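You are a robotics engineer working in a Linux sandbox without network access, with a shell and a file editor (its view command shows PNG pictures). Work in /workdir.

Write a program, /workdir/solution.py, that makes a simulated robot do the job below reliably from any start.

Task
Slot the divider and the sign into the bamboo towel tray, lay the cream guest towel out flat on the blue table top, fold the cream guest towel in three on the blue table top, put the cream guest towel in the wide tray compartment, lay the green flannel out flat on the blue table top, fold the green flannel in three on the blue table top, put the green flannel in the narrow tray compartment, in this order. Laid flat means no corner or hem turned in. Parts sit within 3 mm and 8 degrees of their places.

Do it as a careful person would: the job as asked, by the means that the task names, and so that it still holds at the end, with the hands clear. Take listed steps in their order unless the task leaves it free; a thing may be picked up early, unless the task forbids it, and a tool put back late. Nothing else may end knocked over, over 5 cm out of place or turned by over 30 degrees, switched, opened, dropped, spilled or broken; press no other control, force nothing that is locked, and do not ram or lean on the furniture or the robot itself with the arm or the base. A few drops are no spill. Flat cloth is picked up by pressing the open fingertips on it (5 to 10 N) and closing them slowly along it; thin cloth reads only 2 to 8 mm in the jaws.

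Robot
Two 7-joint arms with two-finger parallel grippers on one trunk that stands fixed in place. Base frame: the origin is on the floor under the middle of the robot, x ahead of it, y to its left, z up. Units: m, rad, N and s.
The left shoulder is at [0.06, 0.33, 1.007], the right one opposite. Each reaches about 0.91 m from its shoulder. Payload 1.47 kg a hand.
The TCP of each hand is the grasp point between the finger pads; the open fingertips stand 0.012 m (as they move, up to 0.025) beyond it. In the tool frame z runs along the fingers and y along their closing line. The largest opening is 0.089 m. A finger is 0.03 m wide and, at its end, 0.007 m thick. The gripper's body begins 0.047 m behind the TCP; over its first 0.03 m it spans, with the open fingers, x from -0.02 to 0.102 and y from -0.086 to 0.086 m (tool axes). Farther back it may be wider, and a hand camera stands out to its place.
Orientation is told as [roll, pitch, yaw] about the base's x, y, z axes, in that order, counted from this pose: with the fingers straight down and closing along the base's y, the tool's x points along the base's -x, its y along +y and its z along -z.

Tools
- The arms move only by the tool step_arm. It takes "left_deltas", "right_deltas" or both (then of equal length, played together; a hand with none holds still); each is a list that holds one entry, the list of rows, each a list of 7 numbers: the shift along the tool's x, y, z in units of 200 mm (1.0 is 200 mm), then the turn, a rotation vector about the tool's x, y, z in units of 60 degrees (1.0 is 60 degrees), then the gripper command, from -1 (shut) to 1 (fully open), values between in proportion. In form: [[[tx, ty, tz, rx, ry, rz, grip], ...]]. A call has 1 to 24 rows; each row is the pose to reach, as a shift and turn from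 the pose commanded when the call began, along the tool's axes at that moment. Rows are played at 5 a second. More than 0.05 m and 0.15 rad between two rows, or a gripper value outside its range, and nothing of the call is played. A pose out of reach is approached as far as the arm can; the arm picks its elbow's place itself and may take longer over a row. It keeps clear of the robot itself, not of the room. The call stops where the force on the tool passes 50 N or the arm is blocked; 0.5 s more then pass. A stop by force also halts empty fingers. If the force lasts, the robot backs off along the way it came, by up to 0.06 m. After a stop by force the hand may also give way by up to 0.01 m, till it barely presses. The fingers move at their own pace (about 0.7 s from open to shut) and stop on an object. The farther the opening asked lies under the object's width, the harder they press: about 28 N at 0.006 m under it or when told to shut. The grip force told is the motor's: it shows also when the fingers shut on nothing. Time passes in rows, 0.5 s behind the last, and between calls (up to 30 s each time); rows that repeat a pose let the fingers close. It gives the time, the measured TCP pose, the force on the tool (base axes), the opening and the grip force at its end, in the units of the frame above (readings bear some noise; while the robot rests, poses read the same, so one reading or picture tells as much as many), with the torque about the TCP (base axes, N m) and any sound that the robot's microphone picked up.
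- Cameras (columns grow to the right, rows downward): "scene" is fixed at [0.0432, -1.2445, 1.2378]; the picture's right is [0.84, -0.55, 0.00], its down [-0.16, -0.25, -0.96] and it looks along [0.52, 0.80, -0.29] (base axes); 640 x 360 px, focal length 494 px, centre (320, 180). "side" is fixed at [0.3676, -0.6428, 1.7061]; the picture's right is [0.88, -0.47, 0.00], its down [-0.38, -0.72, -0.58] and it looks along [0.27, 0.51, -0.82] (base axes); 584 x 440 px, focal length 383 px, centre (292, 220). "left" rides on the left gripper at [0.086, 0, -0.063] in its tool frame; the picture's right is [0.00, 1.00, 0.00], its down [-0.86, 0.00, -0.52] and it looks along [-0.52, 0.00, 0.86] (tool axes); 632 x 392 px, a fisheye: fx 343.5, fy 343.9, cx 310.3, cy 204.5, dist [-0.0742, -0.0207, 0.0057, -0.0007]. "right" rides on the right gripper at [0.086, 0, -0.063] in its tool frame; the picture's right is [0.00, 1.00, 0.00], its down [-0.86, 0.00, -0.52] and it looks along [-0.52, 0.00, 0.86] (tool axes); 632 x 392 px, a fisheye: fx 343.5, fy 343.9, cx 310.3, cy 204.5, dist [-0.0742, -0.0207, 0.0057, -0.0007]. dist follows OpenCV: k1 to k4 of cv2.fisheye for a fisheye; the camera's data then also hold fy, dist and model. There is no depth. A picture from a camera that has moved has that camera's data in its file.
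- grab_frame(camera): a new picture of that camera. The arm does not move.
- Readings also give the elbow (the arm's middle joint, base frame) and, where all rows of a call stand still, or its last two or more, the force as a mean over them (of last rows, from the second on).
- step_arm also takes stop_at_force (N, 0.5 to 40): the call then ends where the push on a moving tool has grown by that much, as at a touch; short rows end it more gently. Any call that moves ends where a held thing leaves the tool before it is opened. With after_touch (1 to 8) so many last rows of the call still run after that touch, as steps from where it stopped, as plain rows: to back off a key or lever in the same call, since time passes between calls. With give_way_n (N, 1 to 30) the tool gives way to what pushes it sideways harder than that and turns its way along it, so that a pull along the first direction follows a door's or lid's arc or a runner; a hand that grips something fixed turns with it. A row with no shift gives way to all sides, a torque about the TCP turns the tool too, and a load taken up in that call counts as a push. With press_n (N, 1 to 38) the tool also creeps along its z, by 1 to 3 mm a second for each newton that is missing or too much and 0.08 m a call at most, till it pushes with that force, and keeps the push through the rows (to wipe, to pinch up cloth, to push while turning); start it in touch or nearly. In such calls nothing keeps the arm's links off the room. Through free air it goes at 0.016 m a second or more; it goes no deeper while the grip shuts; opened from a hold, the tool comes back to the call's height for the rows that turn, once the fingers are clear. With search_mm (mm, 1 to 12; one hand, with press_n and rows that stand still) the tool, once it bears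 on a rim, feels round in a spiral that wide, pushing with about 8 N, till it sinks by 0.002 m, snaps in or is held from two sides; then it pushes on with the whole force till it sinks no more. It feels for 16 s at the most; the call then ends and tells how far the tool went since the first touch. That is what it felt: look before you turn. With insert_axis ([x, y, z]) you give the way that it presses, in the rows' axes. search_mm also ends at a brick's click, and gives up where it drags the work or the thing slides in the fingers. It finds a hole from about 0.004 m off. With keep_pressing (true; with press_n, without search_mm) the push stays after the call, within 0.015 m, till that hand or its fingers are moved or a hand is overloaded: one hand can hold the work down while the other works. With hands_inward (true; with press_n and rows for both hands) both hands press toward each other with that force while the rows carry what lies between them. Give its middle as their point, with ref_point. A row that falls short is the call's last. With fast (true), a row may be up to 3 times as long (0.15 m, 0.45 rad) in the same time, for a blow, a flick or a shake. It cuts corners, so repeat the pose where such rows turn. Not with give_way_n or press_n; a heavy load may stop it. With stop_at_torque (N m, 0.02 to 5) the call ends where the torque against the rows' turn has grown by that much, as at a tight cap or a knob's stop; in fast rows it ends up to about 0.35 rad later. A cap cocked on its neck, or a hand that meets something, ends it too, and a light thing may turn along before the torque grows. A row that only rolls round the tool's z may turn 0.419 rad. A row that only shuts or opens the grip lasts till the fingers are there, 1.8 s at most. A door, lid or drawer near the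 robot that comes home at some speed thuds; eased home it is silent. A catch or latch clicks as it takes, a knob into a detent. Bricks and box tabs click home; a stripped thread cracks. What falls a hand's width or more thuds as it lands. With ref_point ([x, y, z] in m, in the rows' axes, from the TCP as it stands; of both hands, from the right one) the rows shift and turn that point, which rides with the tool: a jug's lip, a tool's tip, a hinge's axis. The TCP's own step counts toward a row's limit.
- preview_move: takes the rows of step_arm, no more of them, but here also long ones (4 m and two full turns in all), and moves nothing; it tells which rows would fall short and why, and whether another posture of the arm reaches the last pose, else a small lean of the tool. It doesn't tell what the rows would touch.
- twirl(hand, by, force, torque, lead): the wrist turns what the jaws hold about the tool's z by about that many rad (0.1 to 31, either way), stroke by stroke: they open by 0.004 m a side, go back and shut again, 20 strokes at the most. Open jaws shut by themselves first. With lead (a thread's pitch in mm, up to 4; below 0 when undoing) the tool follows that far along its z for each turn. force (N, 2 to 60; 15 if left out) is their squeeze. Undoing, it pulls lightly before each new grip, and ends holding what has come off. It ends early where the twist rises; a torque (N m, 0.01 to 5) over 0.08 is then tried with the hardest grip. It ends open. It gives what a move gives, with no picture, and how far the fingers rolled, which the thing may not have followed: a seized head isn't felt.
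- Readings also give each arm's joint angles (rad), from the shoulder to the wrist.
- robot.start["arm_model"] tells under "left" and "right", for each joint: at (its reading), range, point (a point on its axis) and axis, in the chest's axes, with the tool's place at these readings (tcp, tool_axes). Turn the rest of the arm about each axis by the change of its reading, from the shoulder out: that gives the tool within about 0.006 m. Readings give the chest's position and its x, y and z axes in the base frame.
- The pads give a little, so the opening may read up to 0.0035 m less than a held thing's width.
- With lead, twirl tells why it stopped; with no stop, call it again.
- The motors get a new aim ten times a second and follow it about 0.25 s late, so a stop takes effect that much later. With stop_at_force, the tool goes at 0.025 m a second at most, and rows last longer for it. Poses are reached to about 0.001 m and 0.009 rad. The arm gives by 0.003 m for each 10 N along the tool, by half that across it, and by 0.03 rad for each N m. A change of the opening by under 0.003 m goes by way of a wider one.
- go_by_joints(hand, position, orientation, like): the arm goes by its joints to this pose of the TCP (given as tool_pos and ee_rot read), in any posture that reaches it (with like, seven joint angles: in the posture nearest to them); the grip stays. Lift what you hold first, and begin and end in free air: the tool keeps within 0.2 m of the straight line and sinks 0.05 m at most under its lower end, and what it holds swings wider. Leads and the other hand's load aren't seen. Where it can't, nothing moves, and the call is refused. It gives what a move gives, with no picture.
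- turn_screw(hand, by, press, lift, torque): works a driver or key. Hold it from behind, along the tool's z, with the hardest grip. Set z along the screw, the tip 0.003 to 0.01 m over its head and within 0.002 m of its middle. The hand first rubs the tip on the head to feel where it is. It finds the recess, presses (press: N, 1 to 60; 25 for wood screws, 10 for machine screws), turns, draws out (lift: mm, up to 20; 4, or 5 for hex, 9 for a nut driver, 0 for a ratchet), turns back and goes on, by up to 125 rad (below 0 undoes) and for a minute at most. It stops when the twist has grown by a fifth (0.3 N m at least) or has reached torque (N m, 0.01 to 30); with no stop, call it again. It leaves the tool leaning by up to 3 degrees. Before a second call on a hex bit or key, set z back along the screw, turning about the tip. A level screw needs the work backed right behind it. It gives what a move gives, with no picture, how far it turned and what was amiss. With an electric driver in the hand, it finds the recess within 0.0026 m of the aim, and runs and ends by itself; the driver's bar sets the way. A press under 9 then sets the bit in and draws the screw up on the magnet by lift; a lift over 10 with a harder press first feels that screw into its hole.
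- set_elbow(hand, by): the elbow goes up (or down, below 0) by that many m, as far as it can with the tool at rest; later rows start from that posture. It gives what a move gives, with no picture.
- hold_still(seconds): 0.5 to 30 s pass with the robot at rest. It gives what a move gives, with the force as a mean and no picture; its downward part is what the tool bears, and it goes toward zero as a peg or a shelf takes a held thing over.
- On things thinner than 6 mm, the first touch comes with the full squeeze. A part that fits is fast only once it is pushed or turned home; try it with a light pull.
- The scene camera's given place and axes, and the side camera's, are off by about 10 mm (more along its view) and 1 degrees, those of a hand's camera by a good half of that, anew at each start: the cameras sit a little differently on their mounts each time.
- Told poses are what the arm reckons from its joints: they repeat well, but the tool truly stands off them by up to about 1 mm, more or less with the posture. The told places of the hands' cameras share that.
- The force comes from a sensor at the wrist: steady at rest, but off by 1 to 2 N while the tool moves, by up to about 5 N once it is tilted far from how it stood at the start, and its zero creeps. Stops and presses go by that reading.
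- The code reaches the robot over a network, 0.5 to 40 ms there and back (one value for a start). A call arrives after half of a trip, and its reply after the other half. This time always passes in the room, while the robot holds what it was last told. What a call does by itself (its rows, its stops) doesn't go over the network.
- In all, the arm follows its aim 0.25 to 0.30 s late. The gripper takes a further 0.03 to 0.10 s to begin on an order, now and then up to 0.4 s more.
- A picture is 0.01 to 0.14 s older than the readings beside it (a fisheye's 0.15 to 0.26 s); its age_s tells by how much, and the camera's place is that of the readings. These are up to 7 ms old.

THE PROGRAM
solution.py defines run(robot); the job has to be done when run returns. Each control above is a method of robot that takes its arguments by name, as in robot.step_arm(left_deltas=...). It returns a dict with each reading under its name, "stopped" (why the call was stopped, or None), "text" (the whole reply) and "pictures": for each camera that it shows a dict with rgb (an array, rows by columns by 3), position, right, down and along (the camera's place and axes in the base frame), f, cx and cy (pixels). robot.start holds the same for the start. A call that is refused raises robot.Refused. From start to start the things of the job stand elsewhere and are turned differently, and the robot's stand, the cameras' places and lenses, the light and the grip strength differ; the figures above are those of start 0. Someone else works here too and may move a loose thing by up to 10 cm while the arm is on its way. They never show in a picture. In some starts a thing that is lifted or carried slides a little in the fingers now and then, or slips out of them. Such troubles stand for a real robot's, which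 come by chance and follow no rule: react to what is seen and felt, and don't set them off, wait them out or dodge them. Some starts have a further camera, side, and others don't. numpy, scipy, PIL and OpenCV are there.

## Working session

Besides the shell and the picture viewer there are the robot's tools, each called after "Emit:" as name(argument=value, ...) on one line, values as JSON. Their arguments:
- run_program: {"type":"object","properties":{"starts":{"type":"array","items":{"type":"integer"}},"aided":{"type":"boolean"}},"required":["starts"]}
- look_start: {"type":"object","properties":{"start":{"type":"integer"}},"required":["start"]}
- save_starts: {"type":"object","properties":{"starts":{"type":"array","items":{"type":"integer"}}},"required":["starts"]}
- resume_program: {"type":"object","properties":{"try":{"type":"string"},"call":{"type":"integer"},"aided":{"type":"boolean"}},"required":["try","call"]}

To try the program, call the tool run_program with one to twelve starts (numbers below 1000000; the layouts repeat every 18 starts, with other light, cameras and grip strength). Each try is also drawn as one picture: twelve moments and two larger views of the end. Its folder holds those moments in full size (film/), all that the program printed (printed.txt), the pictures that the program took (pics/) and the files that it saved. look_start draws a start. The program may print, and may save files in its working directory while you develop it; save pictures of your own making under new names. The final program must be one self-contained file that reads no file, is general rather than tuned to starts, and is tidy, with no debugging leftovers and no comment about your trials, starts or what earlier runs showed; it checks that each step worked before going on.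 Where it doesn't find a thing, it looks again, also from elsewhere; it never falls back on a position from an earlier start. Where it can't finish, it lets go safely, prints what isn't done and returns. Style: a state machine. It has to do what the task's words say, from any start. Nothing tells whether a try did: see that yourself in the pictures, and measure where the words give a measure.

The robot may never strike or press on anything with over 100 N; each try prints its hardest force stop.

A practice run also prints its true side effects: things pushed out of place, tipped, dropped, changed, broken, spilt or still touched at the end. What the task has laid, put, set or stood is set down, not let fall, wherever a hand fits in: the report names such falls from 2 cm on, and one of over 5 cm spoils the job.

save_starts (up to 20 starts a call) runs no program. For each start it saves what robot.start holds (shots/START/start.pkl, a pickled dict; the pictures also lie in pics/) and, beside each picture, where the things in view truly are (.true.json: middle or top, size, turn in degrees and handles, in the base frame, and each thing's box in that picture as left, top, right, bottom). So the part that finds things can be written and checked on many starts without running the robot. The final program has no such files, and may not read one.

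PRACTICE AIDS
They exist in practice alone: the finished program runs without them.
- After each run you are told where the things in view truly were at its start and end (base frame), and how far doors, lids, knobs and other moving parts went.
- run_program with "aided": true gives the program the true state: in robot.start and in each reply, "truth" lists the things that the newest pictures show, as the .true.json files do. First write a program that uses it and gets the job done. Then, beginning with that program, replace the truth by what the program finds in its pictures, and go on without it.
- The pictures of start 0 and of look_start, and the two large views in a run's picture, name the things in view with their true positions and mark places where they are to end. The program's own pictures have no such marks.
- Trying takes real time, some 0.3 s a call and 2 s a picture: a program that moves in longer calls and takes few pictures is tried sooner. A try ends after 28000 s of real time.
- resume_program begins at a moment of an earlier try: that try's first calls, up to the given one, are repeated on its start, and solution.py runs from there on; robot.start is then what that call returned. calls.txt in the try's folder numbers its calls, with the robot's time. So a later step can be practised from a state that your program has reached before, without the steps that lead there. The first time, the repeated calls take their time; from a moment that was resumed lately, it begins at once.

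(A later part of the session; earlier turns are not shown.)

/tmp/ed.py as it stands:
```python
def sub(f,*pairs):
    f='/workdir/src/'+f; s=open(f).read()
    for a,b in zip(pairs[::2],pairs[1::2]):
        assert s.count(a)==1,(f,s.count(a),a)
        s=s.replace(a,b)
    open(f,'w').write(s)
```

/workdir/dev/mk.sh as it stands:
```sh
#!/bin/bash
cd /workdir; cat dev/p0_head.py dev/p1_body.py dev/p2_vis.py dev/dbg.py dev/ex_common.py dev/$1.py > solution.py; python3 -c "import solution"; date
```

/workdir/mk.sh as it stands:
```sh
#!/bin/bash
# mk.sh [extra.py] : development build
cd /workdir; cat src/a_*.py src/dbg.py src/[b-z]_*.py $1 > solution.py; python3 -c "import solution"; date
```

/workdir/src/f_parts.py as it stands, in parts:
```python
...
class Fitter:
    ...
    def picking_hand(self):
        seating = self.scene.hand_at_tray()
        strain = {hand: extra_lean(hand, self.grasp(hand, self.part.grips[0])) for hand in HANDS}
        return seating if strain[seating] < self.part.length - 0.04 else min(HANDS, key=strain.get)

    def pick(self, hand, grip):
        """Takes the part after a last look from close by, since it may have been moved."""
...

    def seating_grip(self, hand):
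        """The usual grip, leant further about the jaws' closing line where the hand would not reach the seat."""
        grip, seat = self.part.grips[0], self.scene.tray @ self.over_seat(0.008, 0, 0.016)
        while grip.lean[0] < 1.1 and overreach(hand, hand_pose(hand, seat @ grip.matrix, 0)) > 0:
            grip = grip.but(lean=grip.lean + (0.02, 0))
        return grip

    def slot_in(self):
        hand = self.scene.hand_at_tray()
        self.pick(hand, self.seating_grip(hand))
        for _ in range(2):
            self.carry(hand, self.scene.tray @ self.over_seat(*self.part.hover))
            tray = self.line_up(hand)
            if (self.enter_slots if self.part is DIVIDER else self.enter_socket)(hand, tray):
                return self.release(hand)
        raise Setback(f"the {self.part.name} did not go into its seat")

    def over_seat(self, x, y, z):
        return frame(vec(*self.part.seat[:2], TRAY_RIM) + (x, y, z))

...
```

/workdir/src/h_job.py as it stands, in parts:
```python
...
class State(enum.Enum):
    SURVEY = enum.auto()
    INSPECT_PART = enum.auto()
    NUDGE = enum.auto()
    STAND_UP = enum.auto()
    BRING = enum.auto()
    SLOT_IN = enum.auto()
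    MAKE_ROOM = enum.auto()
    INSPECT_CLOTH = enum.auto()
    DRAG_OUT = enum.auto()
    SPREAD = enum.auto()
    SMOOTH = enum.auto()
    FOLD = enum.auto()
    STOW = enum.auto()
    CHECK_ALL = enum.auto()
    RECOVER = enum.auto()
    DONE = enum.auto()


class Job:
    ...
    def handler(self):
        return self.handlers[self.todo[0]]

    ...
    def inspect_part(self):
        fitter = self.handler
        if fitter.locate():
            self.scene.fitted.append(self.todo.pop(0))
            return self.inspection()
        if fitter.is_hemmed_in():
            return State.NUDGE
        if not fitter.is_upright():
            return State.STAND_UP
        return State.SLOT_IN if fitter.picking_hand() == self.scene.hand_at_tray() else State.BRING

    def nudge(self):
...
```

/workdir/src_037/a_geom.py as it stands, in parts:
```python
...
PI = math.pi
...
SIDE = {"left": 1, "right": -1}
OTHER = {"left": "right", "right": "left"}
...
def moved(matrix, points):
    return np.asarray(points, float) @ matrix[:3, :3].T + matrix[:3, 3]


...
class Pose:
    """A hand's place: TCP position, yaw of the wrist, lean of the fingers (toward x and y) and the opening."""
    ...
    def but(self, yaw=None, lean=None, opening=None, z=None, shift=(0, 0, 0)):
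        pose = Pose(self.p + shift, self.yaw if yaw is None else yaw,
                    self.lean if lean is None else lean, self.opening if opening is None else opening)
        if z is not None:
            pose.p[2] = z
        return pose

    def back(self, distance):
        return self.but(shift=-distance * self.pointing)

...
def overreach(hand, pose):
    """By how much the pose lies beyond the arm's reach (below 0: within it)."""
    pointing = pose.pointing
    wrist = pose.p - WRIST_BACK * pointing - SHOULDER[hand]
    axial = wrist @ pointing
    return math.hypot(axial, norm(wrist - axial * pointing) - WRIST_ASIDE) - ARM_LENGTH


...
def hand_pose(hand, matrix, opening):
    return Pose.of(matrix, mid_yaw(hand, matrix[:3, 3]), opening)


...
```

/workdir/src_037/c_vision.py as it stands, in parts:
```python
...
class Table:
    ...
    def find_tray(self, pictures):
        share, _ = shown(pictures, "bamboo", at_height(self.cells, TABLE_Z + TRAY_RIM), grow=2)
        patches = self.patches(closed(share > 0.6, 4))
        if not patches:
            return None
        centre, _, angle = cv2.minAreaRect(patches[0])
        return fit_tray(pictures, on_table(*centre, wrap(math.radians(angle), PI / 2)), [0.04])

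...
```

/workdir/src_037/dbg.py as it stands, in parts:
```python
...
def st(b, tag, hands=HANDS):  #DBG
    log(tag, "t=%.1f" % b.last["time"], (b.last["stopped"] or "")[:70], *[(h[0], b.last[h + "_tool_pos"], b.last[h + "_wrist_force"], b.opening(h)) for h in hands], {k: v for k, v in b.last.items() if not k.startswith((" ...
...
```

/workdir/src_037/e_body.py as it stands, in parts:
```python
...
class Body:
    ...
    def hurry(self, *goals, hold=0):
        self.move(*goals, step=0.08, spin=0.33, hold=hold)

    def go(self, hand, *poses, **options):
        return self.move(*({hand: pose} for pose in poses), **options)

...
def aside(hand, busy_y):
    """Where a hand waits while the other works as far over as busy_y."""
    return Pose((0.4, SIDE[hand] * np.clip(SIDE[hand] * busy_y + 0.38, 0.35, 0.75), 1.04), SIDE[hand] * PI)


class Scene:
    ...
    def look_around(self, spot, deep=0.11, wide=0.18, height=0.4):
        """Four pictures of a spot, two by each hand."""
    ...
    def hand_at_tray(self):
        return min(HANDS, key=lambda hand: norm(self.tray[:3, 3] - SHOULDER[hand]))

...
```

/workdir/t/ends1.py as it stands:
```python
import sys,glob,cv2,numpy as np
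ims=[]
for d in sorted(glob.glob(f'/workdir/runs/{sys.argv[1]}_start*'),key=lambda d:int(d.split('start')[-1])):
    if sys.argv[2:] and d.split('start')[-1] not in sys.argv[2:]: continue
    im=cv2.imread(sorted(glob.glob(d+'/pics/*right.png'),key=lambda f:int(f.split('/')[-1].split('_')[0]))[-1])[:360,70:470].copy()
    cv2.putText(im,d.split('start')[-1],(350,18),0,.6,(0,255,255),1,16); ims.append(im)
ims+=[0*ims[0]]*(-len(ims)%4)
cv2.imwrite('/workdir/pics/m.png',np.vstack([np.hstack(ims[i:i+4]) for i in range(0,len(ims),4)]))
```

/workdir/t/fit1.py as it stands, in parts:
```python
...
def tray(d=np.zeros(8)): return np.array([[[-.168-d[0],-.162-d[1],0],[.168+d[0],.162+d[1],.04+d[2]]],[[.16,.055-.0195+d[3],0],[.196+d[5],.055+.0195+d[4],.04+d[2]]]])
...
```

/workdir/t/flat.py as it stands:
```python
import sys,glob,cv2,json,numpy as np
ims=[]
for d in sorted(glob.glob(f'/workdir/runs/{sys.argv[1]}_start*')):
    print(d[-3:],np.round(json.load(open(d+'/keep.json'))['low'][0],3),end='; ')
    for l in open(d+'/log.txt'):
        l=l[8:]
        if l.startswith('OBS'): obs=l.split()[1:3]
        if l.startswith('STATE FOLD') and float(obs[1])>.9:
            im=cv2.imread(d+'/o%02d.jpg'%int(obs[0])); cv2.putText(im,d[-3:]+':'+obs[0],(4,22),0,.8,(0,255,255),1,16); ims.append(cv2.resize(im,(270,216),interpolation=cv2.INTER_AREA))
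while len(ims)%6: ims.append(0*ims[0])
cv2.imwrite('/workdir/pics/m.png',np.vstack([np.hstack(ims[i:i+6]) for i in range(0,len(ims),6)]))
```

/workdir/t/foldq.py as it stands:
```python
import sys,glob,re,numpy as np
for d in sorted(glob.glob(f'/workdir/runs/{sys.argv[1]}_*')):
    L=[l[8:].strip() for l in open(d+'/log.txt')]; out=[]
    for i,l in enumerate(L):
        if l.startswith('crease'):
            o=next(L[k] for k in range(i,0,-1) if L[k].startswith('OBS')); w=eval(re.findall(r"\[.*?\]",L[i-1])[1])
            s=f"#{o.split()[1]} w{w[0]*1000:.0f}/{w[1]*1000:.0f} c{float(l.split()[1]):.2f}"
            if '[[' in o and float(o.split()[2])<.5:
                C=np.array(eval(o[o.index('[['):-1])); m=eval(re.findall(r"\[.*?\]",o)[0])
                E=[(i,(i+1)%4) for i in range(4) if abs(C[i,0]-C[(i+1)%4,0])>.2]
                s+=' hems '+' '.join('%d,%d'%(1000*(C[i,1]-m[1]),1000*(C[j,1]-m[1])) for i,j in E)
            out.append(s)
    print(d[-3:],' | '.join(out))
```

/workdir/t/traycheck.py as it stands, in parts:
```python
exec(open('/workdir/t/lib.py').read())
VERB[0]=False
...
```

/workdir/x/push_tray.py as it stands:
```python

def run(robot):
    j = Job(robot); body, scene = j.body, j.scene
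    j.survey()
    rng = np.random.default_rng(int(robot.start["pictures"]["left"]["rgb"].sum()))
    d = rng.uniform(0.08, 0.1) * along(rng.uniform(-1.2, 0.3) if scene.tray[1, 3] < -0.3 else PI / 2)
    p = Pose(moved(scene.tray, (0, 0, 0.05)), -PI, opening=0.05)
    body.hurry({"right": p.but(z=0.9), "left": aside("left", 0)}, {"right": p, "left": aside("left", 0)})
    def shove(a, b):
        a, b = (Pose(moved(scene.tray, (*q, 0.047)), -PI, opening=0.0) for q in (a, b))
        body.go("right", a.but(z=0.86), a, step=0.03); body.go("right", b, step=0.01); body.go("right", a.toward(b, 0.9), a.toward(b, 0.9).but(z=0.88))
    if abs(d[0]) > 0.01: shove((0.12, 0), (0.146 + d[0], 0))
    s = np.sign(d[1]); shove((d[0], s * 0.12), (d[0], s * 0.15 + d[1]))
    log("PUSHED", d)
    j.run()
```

```bash
cd /workdir; cat > /tmp/e.py <<'E'
import sys; sys.path.insert(0,'/workdir/t')
from ed import sub
sub('f_parts.py','''    def seating_grip(self, hand):
        """The usual grip, leant further about the jaws' closing line where the hand would not reach the seat."""
        grip, seat = self.part.grips[0], self.scene.tray @ self.over_seat(0.008, 0, 0.016)
        while grip.lean[0] < 1.1 and overreach(hand, hand_pose(hand, seat @ grip.matrix, 0)) > 0:
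            grip = grip.but(lean=grip.lean + (0.02, 0))
        return grip

    def slot_in(self):
        hand = self.scene.hand_at_tray()
        self.pick(hand, self.seating_grip(hand))
''','''    def seating_grip(self):
        """The usual grip, leant about the jaws' closing line as far as it takes to reach the seat; None if that is too far."""
        hand, usual, seat = self.scene.hand_at_tray(), self.part.grips[0], self.scene.tray @ self.over_seat(0.008, 0, 0.016)
        grips = (usual.but(lean=(lean, 0)) for lean in np.arange(usual.lean[0], 0.86, 0.02))
        return next((grip for grip in grips if overreach(hand, hand_pose(hand, seat @ grip.matrix, 0)) <= 0), None)

    def draw_tray(self):
        """Hooks the shut fingers behind the tray's near wall and draws it a little toward the robot."""
        scene, hand = self.scene, self.scene.hand_at_tray()
        inside, drawn, free = (Pose(moved(scene.tray, (x, 0.02, 0.05)), SIDE[hand] * PI, opening=0) for x in (-0.12, -0.18, -0.16))
        self.body.hurry({hand: inside.back(0.1), OTHER[hand]: aside(OTHER[hand], inside.p[1])})
        self.body.go(hand, inside, drawn, free, step=0.006, stop_at_force=10)
        st(self.body, "drawn", [hand])  #DBG
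        self.body.go(hand, self.body.aim[hand].back(0.1))
        scene.find_tray(scene.look_around(scene.tray[:2, 3]))

    def slot_in(self):
        hand = self.scene.hand_at_tray()
        self.pick(hand, self.seating_grip())
''')
sub('h_job.py','''    SLOT_IN = enum.auto()
''','''    DRAW_TRAY = enum.auto()
    SLOT_IN = enum.auto()
''','''        return State.SLOT_IN if fitter.picking_hand() == self.scene.hand_at_tray() else State.BRING
''','''        if fitter.picking_hand() != self.scene.hand_at_tray():
            return State.BRING
        return State.SLOT_IN if fitter.seating_grip() else State.DRAW_TRAY
''','''    def slot_in(self):
''','''    def draw_tray(self):
        self.handler.draw_tray()
        return State.INSPECT_PART

    def slot_in(self):
''')
E
python3 /tmp/e.py; (cat x/push_tray.py; echo 'UNTIL = "MAKE_ROOM"') > x/tmp.py; ./mk.sh x/tmp.py
```

```text
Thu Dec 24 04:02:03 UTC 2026
```

Emit:
run_program(starts=[614,630,632,650], aided=true)

```text
start 614: the program ran to its end; ended at 239 s after 152 calls; force stops 0; side effects: none; picture: runs/041_start614/film.png
truly, at the start (base frame, m): dark divider middle [0.622, -0.264, 0.762], turned -95.0 degrees; towel sign middle [0.704, -0.109, 0.78], turned -114.0 degrees; cream guest towel middle [0.738, 0.156, 0.765], its own corners [[0.75, 0.234, 0.744], [0.672, 0.166, 0.743], [0.679, 0.034, 0.743], [0.744, 0.229, 0.791]], 22% lying open; blue table top top [0.72, -0.3, 0.74], turned -90.0 degrees; wide tray compartment top [0.615, -0.608, 0.746], turned -90.0 degrees; green flannel middle [0.527, 0.107, 0.761], its own corners [[0.569, 0.084, 0.743], [0.513, 0.008, 0.748], [0.443, 0.038, 0.747], [0.613, 0.141, 0.748]], 30% lying open; narrow tray compartment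 top [0.615, -0.769, 0.746], turned -90.0 degrees
truly, at the end (base frame, m): dark divider middle [0.636, -0.76, 0.768], turned -87.0 degrees; towel sign middle [0.813, -0.67, 0.786], turned -88.0 degrees; cream guest towel middle [0.738, 0.156, 0.765], its own corners [[0.75, 0.234, 0.744], [0.672, 0.166, 0.743], [0.679, 0.034, 0.743], [0.744, 0.229, 0.791]], 22% lying open; blue table top top [0.72, -0.3, 0.74], turned -90.0 degrees; wide tray compartment top [0.632, -0.667, 0.746], turned -87.0 degrees; green flannel middle [0.527, 0.107, 0.761], its own corners [[0.569, 0.084, 0.743], [0.513, 0.008, 0.748], [0.443, 0.038, 0.747], [0.613, 0.141, 0.748]], 30% lying open; narrow tray compartment top [0.639, -0.827, 0.746], turned -87.0 degrees; bamboo towel tray middle [0.649, -0.733, 0.76], turned -87.0 degrees; towel tray leaflet middle [0.959, -0.3, 0.873], turned -90.0 degrees
Not done: lay out the cream guest towel, fold the cream guest towel, put away the cream guest towel, lay out the green flannel, fold the green flannel, put away the green flannel

start 630: the program ran to its end; ended at 209 s after 139 calls; force stops 0; side effects: none; picture: runs/041_start630/film.png
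truly, at the start (base frame, m): dark divider middle [0.717, -0.055, 0.762], turned 65.0 degrees; towel sign middle [0.7, 0.081, 0.78], turned -89.0 degrees; cream guest towel middle [0.789, 0.413, 0.764], its own corners [[0.762, 0.489, 0.743], [0.729, 0.391, 0.743], [0.803, 0.268, 0.743], [0.764, 0.491, 0.793]], 22% lying open; blue table top top [0.77, -0.05, 0.74], turned -90.0 degrees; wide tray compartment top [0.665, -0.358, 0.746], turned -90.0 degrees; green flannel middle [0.569, 0.388, 0.763], its own corners [[0.605, 0.372, 0.743], [0.556, 0.286, 0.749], [0.491, 0.319, 0.748], [0.657, 0.437, 0.755]], 30% lying open; narrow tray compartment top [0.665, -0.519, 0.746], turned -90.0 degrees
truly, at the end (base frame, m): dark divider middle [0.715, -0.504, 0.768], turned 93.0 degrees; towel sign middle [0.891, -0.412, 0.786], turned -87.0 degrees; cream guest towel middle [0.789, 0.413, 0.764], its own corners [[0.762, 0.489, 0.743], [0.729, 0.391, 0.743], [0.803, 0.268, 0.743], [0.764, 0.491, 0.793]], 22% lying open; blue table top top [0.77, -0.05, 0.74], turned -90.0 degrees; wide tray compartment top [0.71, -0.411, 0.746], turned -87.0 degrees; green flannel middle [0.569, 0.388, 0.763], its own corners [[0.605, 0.372, 0.743], [0.556, 0.286, 0.749], [0.491, 0.319, 0.748], [0.657, 0.437, 0.755]], 30% lying open; narrow tray compartment top [0.719, -0.571, 0.746], turned -87.0 degrees; bamboo towel tray middle [0.728, -0.477, 0.76], turned -87.0 degrees; towel tray leaflet middle [1.014, -0.063, 0.873], turned -89.0 degrees
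Not done: lay out the cream guest towel, fold the cream guest towel, put away the cream guest towel, lay out the green flannel, fold the green flannel, put away the green flannel

start 632: the program ran to its end; ended at 232 s after 146 calls; force stops 0; side effects: none; picture: runs/041_start632/film.png
truly, at the start (base frame, m): dark divider middle [0.622, -0.264, 0.762], turned -95.0 degrees; towel sign middle [0.704, -0.109, 0.78], turned -114.0 degrees; cream guest towel middle [0.738, 0.156, 0.765], its own corners [[0.75, 0.234, 0.744], [0.672, 0.166, 0.743], [0.679, 0.034, 0.743], [0.744, 0.229, 0.791]], 22% lying open; blue table top top [0.72, -0.3, 0.74], turned -90.0 degrees; wide tray compartment top [0.615, -0.608, 0.746], turned -90.0 degrees; green flannel middle [0.527, 0.107, 0.761], its own corners [[0.569, 0.084, 0.743], [0.513, 0.009, 0.748], [0.443, 0.038, 0.747], [0.613, 0.141, 0.748]], 30% lying open; narrow tray compartment top [0.615, -0.769, 0.746], turned -90.0 degrees; bamboo towel tray middle [0.629, -0.675, 0.76], turned -90.0 degrees
truly, at the end (base frame, m): dark divider middle [0.612, -0.793, 0.768], turned -86.0 degrees; towel sign middle [0.787, -0.699, 0.786], turned -87.0 degrees; cream guest towel middle [0.738, 0.156, 0.765], its own corners [[0.75, 0.234, 0.744], [0.672, 0.166, 0.743], [0.679, 0.034, 0.743], [0.744, 0.229, 0.791]], 22% lying open; blue table top top [0.72, -0.3, 0.74], turned -90.0 degrees; wide tray compartment top [0.605, -0.699, 0.746], turned -86.0 degrees; green flannel middle [0.527, 0.107, 0.761], its own corners [[0.569, 0.084, 0.743], [0.513, 0.009, 0.748], [0.443, 0.038, 0.747], [0.613, 0.141, 0.748]], 30% lying open; narrow tray compartment top [0.616, -0.86, 0.746], turned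 -86.0 degrees
Not done: lay out the cream guest towel, fold the cream guest towel, put away the cream guest towel, lay out the green flannel, fold the green flannel, put away the green flannel

start 650: the program ran to its end; ended at 213 s after 141 calls; force stops 0; side effects: none; picture: runs/041_start650/film.png
truly, at the start (base frame, m): dark divider middle [0.622, -0.264, 0.762], turned -95.0 degrees; towel sign middle [0.704, -0.109, 0.78], turned -114.0 degrees; cream guest towel middle [0.738, 0.156, 0.765], its own corners [[0.75, 0.234, 0.744], [0.672, 0.166, 0.743], [0.679, 0.034, 0.743], [0.744, 0.229, 0.791]], 22% lying open; blue table top top [0.72, -0.3, 0.74], turned -90.0 degrees; wide tray compartment top [0.615, -0.608, 0.746], turned -90.0 degrees; green flannel middle [0.527, 0.107, 0.761], its own corners [[0.569, 0.084, 0.743], [0.513, 0.009, 0.748], [0.443, 0.038, 0.747], [0.613, 0.141, 0.748]], 30% lying open; narrow tray compartment top [0.615, -0.769, 0.746], turned -90.0 degrees
truly, at the end (base frame, m): dark divider middle [0.679, -0.684, 0.768], turned -92.0 degrees; towel sign middle [0.863, -0.607, 0.786], turned -92.0 degrees; cream guest towel middle [0.738, 0.156, 0.765], its own corners [[0.75, 0.234, 0.744], [0.672, 0.166, 0.743], [0.679, 0.034, 0.743], [0.744, 0.229, 0.791]], 22% lying open; blue table top top [0.72, -0.3, 0.74], turned -90.0 degrees; wide tray compartment top [0.682, -0.591, 0.746], turned -91.0 degrees; green flannel middle [0.527, 0.107, 0.761], its own corners [[0.569, 0.084, 0.743], [0.513, 0.009, 0.748], [0.443, 0.038, 0.747], [0.613, 0.141, 0.748]], 30% lying open; narrow tray compartment top [0.677, -0.751, 0.746], turned -91.0 degrees; bamboo towel tray middle [0.694,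 -0.658, 0.76], turned -91.0 degrees; towel tray leaflet middle [0.96, -0.293, 0.873], turned -91.0 degrees
Not done: lay out the cream guest towel, fold the cream guest towel, put away the cream guest towel, lay out the green flannel, fold the green flannel, put away the green flannel
```

```bash
cd /workdir; cp -r src src_041; ./mk.sh
```

```text
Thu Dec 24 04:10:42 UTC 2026
```

Emit:
run_program(starts=[700,701,702,703,704,705,706,707,708,709,710,524], aided=true)

```text
start 700: the program ran to its end; ended at 693 s after 428 calls; force stops 0; side effects: none; picture: runs/042_start700/film.png
truly, at the start (base frame, m): dark divider middle [0.664, -0.011, 0.762], turned -142.0 degrees; towel sign middle [0.772, 0.196, 0.78], turned -107.0 degrees; cream guest towel middle [0.763, 0.469, 0.764], its own corners [[0.742, 0.541, 0.743], [0.699, 0.447, 0.743], [0.765, 0.322, 0.743], [0.739, 0.546, 0.79]], 22% lying open; blue table top top [0.72, 0.0, 0.74], turned -90.0 degrees; wide tray compartment top [0.615, -0.308, 0.746], turned -90.0 degrees; green flannel middle [0.541, 0.327, 0.762], its own corners [[0.578, 0.311, 0.743], [0.52, 0.237, 0.745], [0.473, 0.253, 0.747], [0.632, 0.377, 0.751]], 28% lying open; narrow tray compartment top [0.615, -0.469, 0.746], turned -90.0 degrees; bamboo towel tray middle [0.629, -0.375, 0.76], turned -90.0 degrees
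truly, at the end (base frame, m): dark divider middle [0.612, -0.401, 0.768], turned 90.0 degrees; towel sign middle [0.793, -0.32, 0.786], turned -90.0 degrees; cream guest towel middle [0.607, -0.307, 0.757], its own corners [[0.745, -0.257, 0.77], [0.474, -0.251, 0.756], [0.477, -0.369, 0.766], [0.738, -0.367, 0.772]], 34% lying open; blue table top top [0.72, 0.0, 0.74], turned -90.0 degrees; wide tray compartment top [0.612, -0.308, 0.746], turned -90.0 degrees; green flannel middle [0.616, -0.476, 0.755], its own corners [[0.746, -0.513, 0.759], [0.755, -0.45, 0.772], [0.491, -0.429, 0.766], [0.487, -0.498, 0.756]], 36% lying open; narrow tray compartment top [0.611, -0.469, 0.746], turned -90.0 degrees; bamboo towel tray middle [0.626, -0.375, 0.76], turned -90.0 degrees; towel tray leaflet middle [0.944, -0.033, 0.873], turned -86.0 degrees
SLOT_IN: stopped in row 12 (right hand): the held thing left the tool; the commanded pose is now the measured one

start 701: the program ran to its end; ended at 483 s after 304 calls; force stops 0; side effects: none; picture: runs/042_start701/film.png
truly, at the start (base frame, m): dark divider middle [0.564, -0.117, 0.762], turned -125.0 degrees; towel sign middle [0.683, 0.053, 0.78], turned -113.0 degrees; cream guest towel middle [0.61, 0.264, 0.765], its own corners [[0.633, 0.344, 0.743], [0.548, 0.28, 0.743], [0.529, 0.151, 0.743], [0.623, 0.342, 0.798]], 23% lying open; blue table top top [0.62, -0.2, 0.74], turned -90.0 degrees; wide tray compartment top [0.515, -0.508, 0.746], turned -90.0 degrees; green flannel middle [0.369, 0.168, 0.76], its own corners [[0.412, 0.156, 0.743], [0.384, 0.068, 0.744], [0.301, 0.086, 0.748], [0.445, 0.223, 0.749]], 30% lying open; narrow tray compartment top [0.515, -0.669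, 0.746], turned -90.0 degrees; bamboo towel tray middle [0.529, -0.575, 0.76], turned -90.0 degrees
truly, at the end (base frame, m): dark divider middle [0.511, -0.602, 0.768], turned -90.0 degrees; towel sign middle [0.693, -0.521, 0.786], turned -90.0 degrees; cream guest towel middle [0.511, -0.517, 0.756], its own corners [[0.377, -0.574, 0.768], [0.647, -0.574, 0.756], [0.659, -0.448, 0.75], [0.382, -0.446, 0.764]], 35% lying open; blue table top top [0.62, -0.2, 0.74], turned -90.0 degrees; wide tray compartment top [0.512, -0.509, 0.746], turned -90.0 degrees; green flannel middle [0.515, -0.667, 0.755], its own corners [[0.648, -0.632, 0.756], [0.654, -0.7, 0.767], [0.388, -0.71, 0.768], [0.38, -0.639, 0.755]], 36% lying open; narrow tray compartment top [0.511, -0.67, 0.746], turned -90.0 degrees; bamboo towel tray middle [0.525, -0.576, 0.76], turned -90.0 degrees; towel tray leaflet middle [0.851, -0.173, 0.873], turned -90.0 degrees

start 702: the program ran to its end; ended at 494 s after 303 calls; force stops 0; side effects: none; picture: runs/042_start702/film.png
truly, at the start (base frame, m): dark divider middle [0.717, -0.055, 0.762], turned 65.0 degrees; towel sign middle [0.7, 0.081, 0.78], turned -89.0 degrees; cream guest towel middle [0.789, 0.413, 0.764], its own corners [[0.762, 0.489, 0.743], [0.729, 0.391, 0.743], [0.803, 0.268, 0.743], [0.764, 0.491, 0.793]], 22% lying open; blue table top top [0.77, -0.05, 0.74], turned -90.0 degrees; wide tray compartment top [0.665, -0.358, 0.746], turned -90.0 degrees; green flannel middle [0.569, 0.388, 0.763], its own corners [[0.605, 0.372, 0.743], [0.556, 0.286, 0.749], [0.491, 0.319, 0.748], [0.657, 0.437, 0.755]], 30% lying open; narrow tray compartment top [0.665, -0.519, 0.746], turned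 -90.0 degrees
truly, at the end (base frame, m): dark divider middle [0.66, -0.451, 0.768], turned 90.0 degrees; towel sign middle [0.842, -0.371, 0.786], turned -90.0 degrees; cream guest towel middle [0.657, -0.356, 0.755], its own corners [[0.797, -0.431, 0.763], [0.52, -0.417, 0.76], [0.523, -0.289, 0.763], [0.798, -0.304, 0.757]], 34% lying open; blue table top top [0.77, -0.05, 0.74], turned -90.0 degrees; wide tray compartment top [0.661, -0.357, 0.746], turned -90.0 degrees; green flannel middle [0.662, -0.512, 0.755], its own corners [[0.799, -0.556, 0.761], [0.796, -0.486, 0.758], [0.529, -0.48, 0.755], [0.533, -0.547, 0.77]], 36% lying open; narrow tray compartment top [0.66, -0.518, 0.746], turned -90.0 degrees; bamboo towel tray middle [0.675, -0.425, 0.76], turned -90.0 degrees; towel tray leaflet middle [1.002, -0.066, 0.873], turned -92.0 degrees

start 703: the program ran to its end; ended at 489 s after 306 calls; force stops 0; side effects: none; picture: runs/042_start703/film.png
truly, at the start (base frame, m): dark divider middle [0.572, -0.202, 0.762], turned -54.0 degrees; towel sign middle [0.768, -0.022, 0.78], turned -113.0 degrees; cream guest towel middle [0.665, 0.152, 0.763], its own corners [[0.668, 0.233, 0.743], [0.597, 0.155, 0.743], [0.61, 0.015, 0.743], [0.667, 0.235, 0.78]], 23% lying open; blue table top top [0.67, -0.25, 0.74], turned -90.0 degrees; wide tray compartment top [0.565, -0.558, 0.746], turned -90.0 degrees; green flannel middle [0.447, 0.072, 0.761], its own corners [[0.494, 0.057, 0.744], [0.455, -0.028, 0.743], [0.385, -0.011, 0.747], [0.519, 0.12, 0.745]], 30% lying open; narrow tray compartment top [0.565, -0.719, 0.746], turned -90.0 degrees
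truly, at the end (base frame, m): dark divider middle [0.56, -0.65, 0.768], turned -90.0 degrees; towel sign middle [0.741, -0.57, 0.786], turned -90.0 degrees; cream guest towel middle [0.551, -0.553, 0.757], its own corners [[0.701, -0.606, 0.76], [0.425, -0.617, 0.77], [0.414, -0.495, 0.752], [0.675, -0.499, 0.765]], 33% lying open; blue table top top [0.67, -0.25, 0.74], turned -90.0 degrees; wide tray compartment top [0.56, -0.557, 0.746], turned -90.0 degrees; green flannel middle [0.559, -0.723, 0.755], its own corners [[0.699, -0.689, 0.768], [0.689, -0.768, 0.756], [0.428, -0.752, 0.757], [0.433, -0.676, 0.767]], 36% lying open; narrow tray compartment top [0.559, -0.718, 0.746], turned -90.0 degrees; bamboo towel tray middle [0.574, -0.625, 0.76], turned -90.0 degrees; towel tray leaflet middle [0.909, -0.25, 0.873], turned -90.0 degrees

start 704: the program ran to its end; ended at 476 s after 297 calls; force stops 0; side effects: none; picture: runs/042_start704/film.png
truly, at the start (base frame, m): dark divider middle [0.622, -0.264, 0.762], turned -95.0 degrees; towel sign middle [0.704, -0.109, 0.78], turned -114.0 degrees; cream guest towel middle [0.738, 0.156, 0.765], its own corners [[0.75, 0.234, 0.744], [0.672, 0.166, 0.743], [0.679, 0.034, 0.743], [0.744, 0.229, 0.791]], 22% lying open; blue table top top [0.72, -0.3, 0.74], turned -90.0 degrees; wide tray compartment top [0.615, -0.608, 0.746], turned -90.0 degrees; green flannel middle [0.527, 0.107, 0.761], its own corners [[0.569, 0.084, 0.743], [0.513, 0.008, 0.748], [0.443, 0.038, 0.747], [0.613, 0.141, 0.748]], 30% lying open; narrow tray compartment top [0.615, -0.769, 0.746], turned -90.0 degrees
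truly, at the end (base frame, m): dark divider middle [0.609, -0.701, 0.768], turned -90.0 degrees; towel sign middle [0.79, -0.621, 0.786], turned -90.0 degrees; cream guest towel middle [0.609, -0.604, 0.757], its own corners [[0.75, -0.659, 0.76], [0.475, -0.662, 0.759], [0.468, -0.539, 0.756], [0.733, -0.528, 0.763]], 34% lying open; blue table top top [0.72, -0.3, 0.74], turned -90.0 degrees; wide tray compartment top [0.61, -0.608, 0.746], turned -90.0 degrees; green flannel middle [0.609, -0.763, 0.757], its own corners [[0.733, -0.814, 0.755], [0.753, -0.738, 0.763], [0.49, -0.711, 0.775], [0.477, -0.784, 0.753]], 35% lying open; narrow tray compartment top [0.61, -0.769, 0.746], turned -90.0 degrees; bamboo towel tray middle [0.624, -0.675, 0.76], turned -90.0 degrees

start 705: the program ran to its end; ended at 540 s after 343 calls; force stops 0; side effects: none; picture: runs/042_start705/film.png
truly, at the start (base frame, m): dark divider middle [0.661, 0.114, 0.762], turned -123.0 degrees; towel sign middle [0.711, 0.328, 0.78], turned -129.0 degrees; cream guest towel middle [0.676, 0.612, 0.765], its own corners [[0.664, 0.687, 0.743], [0.606, 0.601, 0.743], [0.663, 0.467, 0.743], [0.655, 0.691, 0.793]], 23% lying open; blue table top top [0.67, 0.15, 0.74], turned -90.0 degrees; wide tray compartment top [0.565, -0.158, 0.746], turned -90.0 degrees; green flannel middle [0.455, 0.505, 0.762], its own corners [[0.492, 0.482, 0.744], [0.429, 0.413, 0.745], [0.365, 0.444, 0.746], [0.548, 0.532, 0.755]], 30% lying open; narrow tray compartment top [0.565, -0.319, 0.746], turned -90.0 degrees; bamboo towel tray middle [0.579, -0.225, 0.76], turned -90.0 degrees
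truly, at the end (base frame, m): dark divider middle [0.563, -0.251, 0.768], turned 90.0 degrees; towel sign middle [0.745, -0.17, 0.786], turned -90.0 degrees; cream guest towel middle [0.563, -0.16, 0.755], its own corners [[0.707, -0.229, 0.771], [0.43, -0.22, 0.762], [0.433, -0.093, 0.764], [0.7, -0.109, 0.758]], 34% lying open; blue table top top [0.67, 0.15, 0.74], turned -90.0 degrees; wide tray compartment top [0.564, -0.158, 0.746], turned -90.0 degrees; green flannel middle [0.566, -0.324, 0.756], its own corners [[0.704, -0.361, 0.774], [0.699, -0.296, 0.759], [0.435, -0.285, 0.759], [0.439, -0.359, 0.772]], 35% lying open; narrow tray compartment top [0.563, -0.319, 0.746], turned -90.0 degrees; bamboo towel tray middle [0.577, -0.225, 0.76], turned -90.0 degrees; towel tray leaflet middle [0.914, 0.095, 0.873], turned -90.0 degrees

start 706: the program ran to its end; ended at 500 s after 317 calls; force stops 0; side effects: none; picture: runs/042_start706/film.png
truly, at the start (base frame, m): dark divider middle [0.664, 0.041, 0.762], turned -34.0 degrees; towel sign middle [0.774, 0.266, 0.78], turned -98.0 degrees; cream guest towel middle [0.758, 0.444, 0.764], its own corners [[0.755, 0.529, 0.743], [0.694, 0.444, 0.743], [0.72, 0.303, 0.743], [0.751, 0.519, 0.801]], 23% lying open; blue table top top [0.72, 0.0, 0.74], turned -90.0 degrees; wide tray compartment top [0.615, -0.308, 0.746], turned -90.0 degrees; green flannel middle [0.528, 0.38, 0.762], its own corners [[0.571, 0.373, 0.744], [0.543, 0.286, 0.744], [0.474, 0.288, 0.747], [0.6, 0.448, 0.751]], 28% lying open; narrow tray compartment top [0.615, -0.469, 0.746], turned -90.0 degrees; bamboo towel tray middle [0.629, -0.375, 0.76], turned -90.0 degrees
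truly, at the end (base frame, m): dark divider middle [0.613, -0.401, 0.768], turned -90.0 degrees; towel sign middle [0.794, -0.321, 0.786], turned -90.0 degrees; cream guest towel middle [0.62, -0.302, 0.758], its own corners [[0.751, -0.382, 0.757], [0.476, -0.366, 0.759], [0.484, -0.243, 0.766], [0.755, -0.26, 0.767]], 34% lying open; blue table top top [0.72, 0.0, 0.74], turned -90.0 degrees; wide tray compartment top [0.613, -0.308, 0.746], turned -90.0 degrees; green flannel middle [0.618, -0.473, 0.756], its own corners [[0.754, -0.515, 0.771], [0.749, -0.448, 0.76], [0.49, -0.436, 0.752], [0.488, -0.508, 0.766]], 35% lying open; narrow tray compartment top [0.612, -0.469, 0.746], turned -90.0 degrees; bamboo towel tray middle [0.627, -0.376, 0.76], turned -90.0 degrees

start 707: the program ran to its end; ended at 691 s after 485 calls; force stops 0; side effects: none; picture: runs/042_start707/film.png
truly, at the start (base frame, m): dark divider middle [0.642, -0.082, 0.762], turned 113.0 degrees; towel sign middle [0.76, 0.096, 0.78], turned -70.0 degrees; cream guest towel middle [0.715, 0.302, 0.763], its own corners [[0.718, 0.383, 0.743], [0.647, 0.305, 0.743], [0.66, 0.165, 0.743], [0.717, 0.385, 0.78]], 23% lying open; blue table top top [0.72, -0.1, 0.74], turned -90.0 degrees; wide tray compartment top [0.615, -0.408, 0.746], turned -90.0 degrees; green flannel middle [0.517, 0.293, 0.761], its own corners [[0.564, 0.287, 0.744], [0.537, 0.199, 0.743], [0.465, 0.202, 0.747], [0.583, 0.358, 0.751]], 30% lying open; narrow tray compartment top [0.615, -0.569, 0.746], turned -90.0 degrees
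truly, at the end (base frame, m): dark divider middle [0.612, -0.506, 0.768], turned 90.0 degrees; towel sign middle [0.793, -0.425, 0.786], turned -90.0 degrees; cream guest towel middle [0.613, -0.42, 0.757], its own corners [[0.474, -0.347, 0.76], [0.749, -0.355, 0.75], [0.74, -0.467, 0.77], [0.475, -0.473, 0.76]], 33% lying open; blue table top top [0.72, -0.1, 0.74], turned -90.0 degrees; wide tray compartment top [0.612, -0.412, 0.746], turned -90.0 degrees; green flannel middle [0.617, -0.58, 0.756], its own corners [[0.753, -0.623, 0.764], [0.488, -0.613, 0.765], [0.487, -0.54, 0.756], [0.749, -0.556, 0.756]], 36% lying open; narrow tray compartment top [0.612, -0.573, 0.746], turned -90.0 degrees; bamboo towel tray middle [0.626, -0.479, 0.76], turned -90.0 degrees; towel tray leaflet middle [0.958, -0.096, 0.873], turned -90.0 degrees
SLOT_IN: stopped in row 19 (right hand): the held thing left the tool; the commanded pose is now the measured one
STAND_UP: the fingers met something on their way to the divider
SLOT_IN: stopped in row 13 (right hand): the held thing left the tool; the commanded pose is now the measured one
BRING: stopped in row 8 (left hand): the held thing left the tool; the commanded pose is now the measured one
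BRING: stopped in row 16 (left hand): the held thing left the tool; the commanded pose is now the measured one

start 708: the program ran to its end; ended at 500 s after 323 calls; force stops 0; side effects: none; picture: runs/042_start708/film.png
truly, at the start (base frame, m): dark divider middle [0.493, -0.42, 0.762], turned -51.0 degrees; towel sign middle [0.571, -0.18, 0.78], turned -72.0 degrees; cream guest towel middle [0.571, 0.1, 0.763], its own corners [[0.569, 0.171, 0.743], [0.505, 0.091, 0.743], [0.546, -0.045, 0.743], [0.555, 0.177, 0.788]], 23% lying open; blue table top top [0.57, -0.35, 0.74], turned -90.0 degrees; wide tray compartment top [0.465, -0.658, 0.746], turned -90.0 degrees; green flannel middle [0.384, -0.011, 0.761], its own corners [[0.426, -0.021, 0.744], [0.391, -0.108, 0.744], [0.322, -0.093, 0.747], [0.463, 0.048, 0.752]], 29% lying open; narrow tray compartment top [0.465, -0.819, 0.746], turned -90.0 degrees; bamboo towel tray middle [0.479, -0.725, 0.76], turned -90.0 degrees
truly, at the end (base frame, m): dark divider middle [0.461, -0.75, 0.768], turned -90.0 degrees; towel sign middle [0.642, -0.67, 0.786], turned -90.0 degrees; cream guest towel middle [0.462, -0.66, 0.756], its own corners [[0.328, -0.717, 0.769], [0.601, -0.714, 0.755], [0.605, -0.588, 0.765], [0.328, -0.595, 0.768]], 34% lying open; blue table top top [0.57, -0.35, 0.74], turned -90.0 degrees; wide tray compartment top [0.461, -0.657, 0.746], turned -90.0 degrees; green flannel middle [0.466, -0.825, 0.758], its own corners [[0.35, -0.851, 0.756], [0.338, -0.778, 0.758], [0.598, -0.786, 0.755], [0.597, -0.85, 0.756]], 36% lying open; narrow tray compartment top [0.461, -0.818, 0.746], turned -90.0 degrees; bamboo towel tray middle [0.475, -0.725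, 0.76], turned -90.0 degrees; towel tray leaflet middle [0.789, -0.423, 0.873], turned -88.0 degrees
SPREAD: a pinch missed the cream guest towel

start 709: the program ran to its end; ended at 489 s after 314 calls; force stops 0; side effects: none; picture: runs/042_start709/film.png
truly, at the start (base frame, m): dark divider middle [0.531, -0.156, 0.762], turned 56.0 degrees; towel sign middle [0.55, 0.047, 0.78], turned -78.0 degrees; cream guest towel middle [0.591, 0.301, 0.764], its own corners [[0.583, 0.375, 0.743], [0.522, 0.29, 0.743], [0.571, 0.156, 0.743], [0.57, 0.379, 0.794]], 23% lying open; blue table top top [0.57, -0.15, 0.74], turned -90.0 degrees; wide tray compartment top [0.465, -0.458, 0.746], turned -90.0 degrees; green flannel middle [0.364, 0.265, 0.761], its own corners [[0.408, 0.265, 0.744], [0.39, 0.174, 0.743], [0.323, 0.17, 0.747], [0.426, 0.341, 0.751]], 29% lying open; narrow tray compartment top [0.465, -0.619, 0.746], turned -90.0 degrees; bamboo towel tray middle [0.479, -0.525, 0.76], turned -90.0 degrees; towel tray leaflet middle [0.81, -0.131, 0.873], turned -89.0 degrees
truly, at the end (base frame, m): dark divider middle [0.46, -0.552, 0.768], turned 90.0 degrees; towel sign middle [0.641, -0.47, 0.786], turned -90.0 degrees; cream guest towel middle [0.461, -0.46, 0.757], its own corners [[0.595, -0.537, 0.765], [0.319, -0.518, 0.765], [0.325, -0.394, 0.755], [0.597, -0.418, 0.756]], 34% lying open; blue table top top [0.57, -0.15, 0.74], turned -90.0 degrees; wide tray compartment top [0.46, -0.458, 0.746], turned -90.0 degrees; green flannel middle [0.46, -0.619, 0.757], its own corners [[0.334, -0.578, 0.765], [0.331, -0.646, 0.757], [0.592, -0.646, 0.758], [0.588, -0.575, 0.769]], 34% lying open; narrow tray compartment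 top [0.461, -0.619, 0.746], turned -90.0 degrees; bamboo towel tray middle [0.474, -0.526, 0.76], turned -90.0 degrees; towel tray leaflet middle [0.81, -0.131, 0.873], turned -89.0 degrees

start 710: the program ran to its end; ended at 518 s after 331 calls; force stops 0; side effects: none; picture: runs/042_start710/film.png
truly, at the start (base frame, m): dark divider middle [0.734, -0.227, 0.762], turned 144.0 degrees; towel sign middle [0.8, 0.011, 0.78], turned -72.0 degrees; cream guest towel middle [0.755, 0.245, 0.763], its own corners [[0.761, 0.328, 0.743], [0.688, 0.252, 0.743], [0.706, 0.107, 0.743], [0.764, 0.324, 0.788]], 23% lying open; blue table top top [0.72, -0.2, 0.74], turned -90.0 degrees; wide tray compartment top [0.615, -0.508, 0.746], turned -90.0 degrees; green flannel middle [0.526, 0.2, 0.762], its own corners [[0.565, 0.203, 0.743], [0.561, 0.104, 0.75], [0.495, 0.1, 0.748], [0.568, 0.295, 0.751]], 32% lying open; narrow tray compartment top [0.615, -0.669, 0.746], turned -90.0 degrees; bamboo towel tray middle [0.629, -0.575, 0.76], turned -90.0 degrees; towel tray leaflet middle [0.956, -0.303, 0.873], turned -88.0 degrees
truly, at the end (base frame, m): dark divider middle [0.615, -0.601, 0.768], turned 90.0 degrees; towel sign middle [0.796, -0.519, 0.786], turned -90.0 degrees; cream guest towel middle [0.615, -0.505, 0.757], its own corners [[0.755, -0.583, 0.765], [0.481, -0.567, 0.758], [0.484, -0.442, 0.764], [0.756, -0.459, 0.758]], 34% lying open; blue table top top [0.72, -0.2, 0.74], turned -90.0 degrees; wide tray compartment top [0.615, -0.507, 0.746], turned -90.0 degrees; green flannel middle [0.619, -0.669, 0.757], its own corners [[0.488, -0.628, 0.763], [0.485, -0.686, 0.756], [0.748, -0.707, 0.763], [0.741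, -0.625, 0.76]], 35% lying open; narrow tray compartment top [0.615, -0.668, 0.746], turned -90.0 degrees; bamboo towel tray middle [0.629, -0.575, 0.76], turned -90.0 degrees; towel tray leaflet middle [0.956, -0.303, 0.873], turned -88.0 degrees
SLOT_IN: stopped in row 15 (right hand): the held thing left the tool; the commanded pose is now the measured one
SPREAD: a pinch missed the cream guest towel
SPREAD: stopped in row 8 (left hand): the held thing left the tool; the commanded pose is now the measured one

start 524: the program ran to its end; ended at 609 s after 376 calls; force stops 0; side effects: none; picture: runs/042_start524/film.png
truly, at the start (base frame, m): dark divider middle [0.622, -0.264, 0.762], turned -95.0 degrees; towel sign middle [0.704, -0.109, 0.78], turned -114.0 degrees; cream guest towel middle [0.738, 0.156, 0.765], its own corners [[0.75, 0.234, 0.744], [0.672, 0.166, 0.743], [0.679, 0.034, 0.743], [0.744, 0.229, 0.791]], 22% lying open; blue table top top [0.72, -0.3, 0.74], turned -90.0 degrees; wide tray compartment top [0.615, -0.608, 0.746], turned -90.0 degrees; green flannel middle [0.527, 0.107, 0.761], its own corners [[0.569, 0.084, 0.743], [0.513, 0.008, 0.748], [0.443, 0.038, 0.747], [0.613, 0.141, 0.748]], 30% lying open; narrow tray compartment top [0.615, -0.769, 0.746], turned -90.0 degrees
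truly, at the end (base frame, m): dark divider middle [0.612, -0.701, 0.768], turned -90.0 degrees; towel sign middle [0.793, -0.62, 0.786], turned -90.0 degrees; cream guest towel middle [0.619, -0.611, 0.758], its own corners [[0.494, -0.682, 0.766], [0.749, -0.641, 0.76], [0.753, -0.529, 0.76], [0.478, -0.559, 0.761]], 33% lying open; blue table top top [0.72, -0.3, 0.74], turned -90.0 degrees; wide tray compartment top [0.612, -0.607, 0.746], turned -90.0 degrees; green flannel middle [0.613, -0.757, 0.756], its own corners [[0.486, -0.792, 0.756], [0.488, -0.715, 0.763], [0.753, -0.726, 0.777], [0.744, -0.794, 0.755]], 35% lying open; narrow tray compartment top [0.612, -0.768, 0.746], turned -90.0 degrees; bamboo towel tray middle [0.626, -0.675, 0.76], turned -90.0 degrees
DRAG_OUT: a pinch missed the green flannel
```

```bash
cd /workdir; python3 t/foldq.py 042; python3 t/flat.py 042 2>&1 | cut -c1-200 | tail -26; python3 t/ends1.py 042
```

```text
524 #9 w282/280 c0.01 | #10 w131/136 c0.01 hems -54,-47 65,66 | #18 w184/187 c0.01 | #19 w91/92 c0.01 hems 39,32 -26,-33
700 #11 w281/283 c0.01 | #12 w139/150 c0.01 hems 59,62 -51,-60 | #19 w188/186 c0.02 | #20 w96/95 c0.01 hems 34,32 -34,-25
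701 #8 w280/282 c0.01 | #9 w128/133 c0.02 hems -54,-53 68,64 | #14 w184/184 c0.01 | #15 w90/90 c0.01 hems -33,-43 23,43
702 #7 w283/283 c0.01 | #8 w131/132 c0.02 hems -66,-64 53,49 | #14 w183/186 c0.01 | #15 w92/94 c0.01 hems 23,40 -19,-39
703 #7 w281/274 c0.01 | #8 w136/128 c0.01 hems -71,-56 65,41 | #14 w184/179 c0.01 | #15 w92/89 c0.01 hems -32,-39 31,35
704 #7 w282/285 c0.01 | #8 w131/133 c0.02 hems -56,-63 60,67 | #13 w186/189 c0.01 | #14 w94/94 c0.01 hems 39,36 -33,-26
705 #7 w280/283 c0.01 | #8 w284/286 c0.01 | #9 w132/136 c0.01 hems -68,-58 62,33 | #16 w178/181 c0.01 | #17 w86/89 c0.01 hems 35,32 -36,-25
706 #7 w282/281 c0.01 | #8 w130/134 c0.02 hems -67,-65 58,48 | #14 w184/183 c0.01 | #15 w92/90 c0.01 hems 36,28 -41,-25
707 #7 w283/282 c0.01 | #8 w134/132 c0.01 hems 64,67 -50,-55 | #14 w185/186 c0.01 | #15 w92/93 c0.01 hems -29,-50 21,40
708 #8 w281/284 c0.01 | #9 w131/132 c0.01 hems -56,-56 65,65 | #15 w181/188 c0.01 | #16 w88/94 c0.01 hems 40,33 -31,-33
709 #7 w283/282 c0.01 | #8 w133/135 c0.02 hems -70,-62 59,45 | #14 w180/189 c0.02 | #15 w91/95 c0.01 hems -33,-33 36,27
710 #9 w283/284 c0.01 | #10 w135/138 c0.02 hems -68,-65 61,51 | #15 w184/188 c0.01 | #16 w95/95 c0.01 hems -30,-32 39,27
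524 0.36; 700 0.36; 701 0.26; 702 0.41; 703 0.31; 704 0.365; 705 0.31; 706 0.365; 707 0.36; 708 0.21; 709 0.21; 710 0.36; 
```

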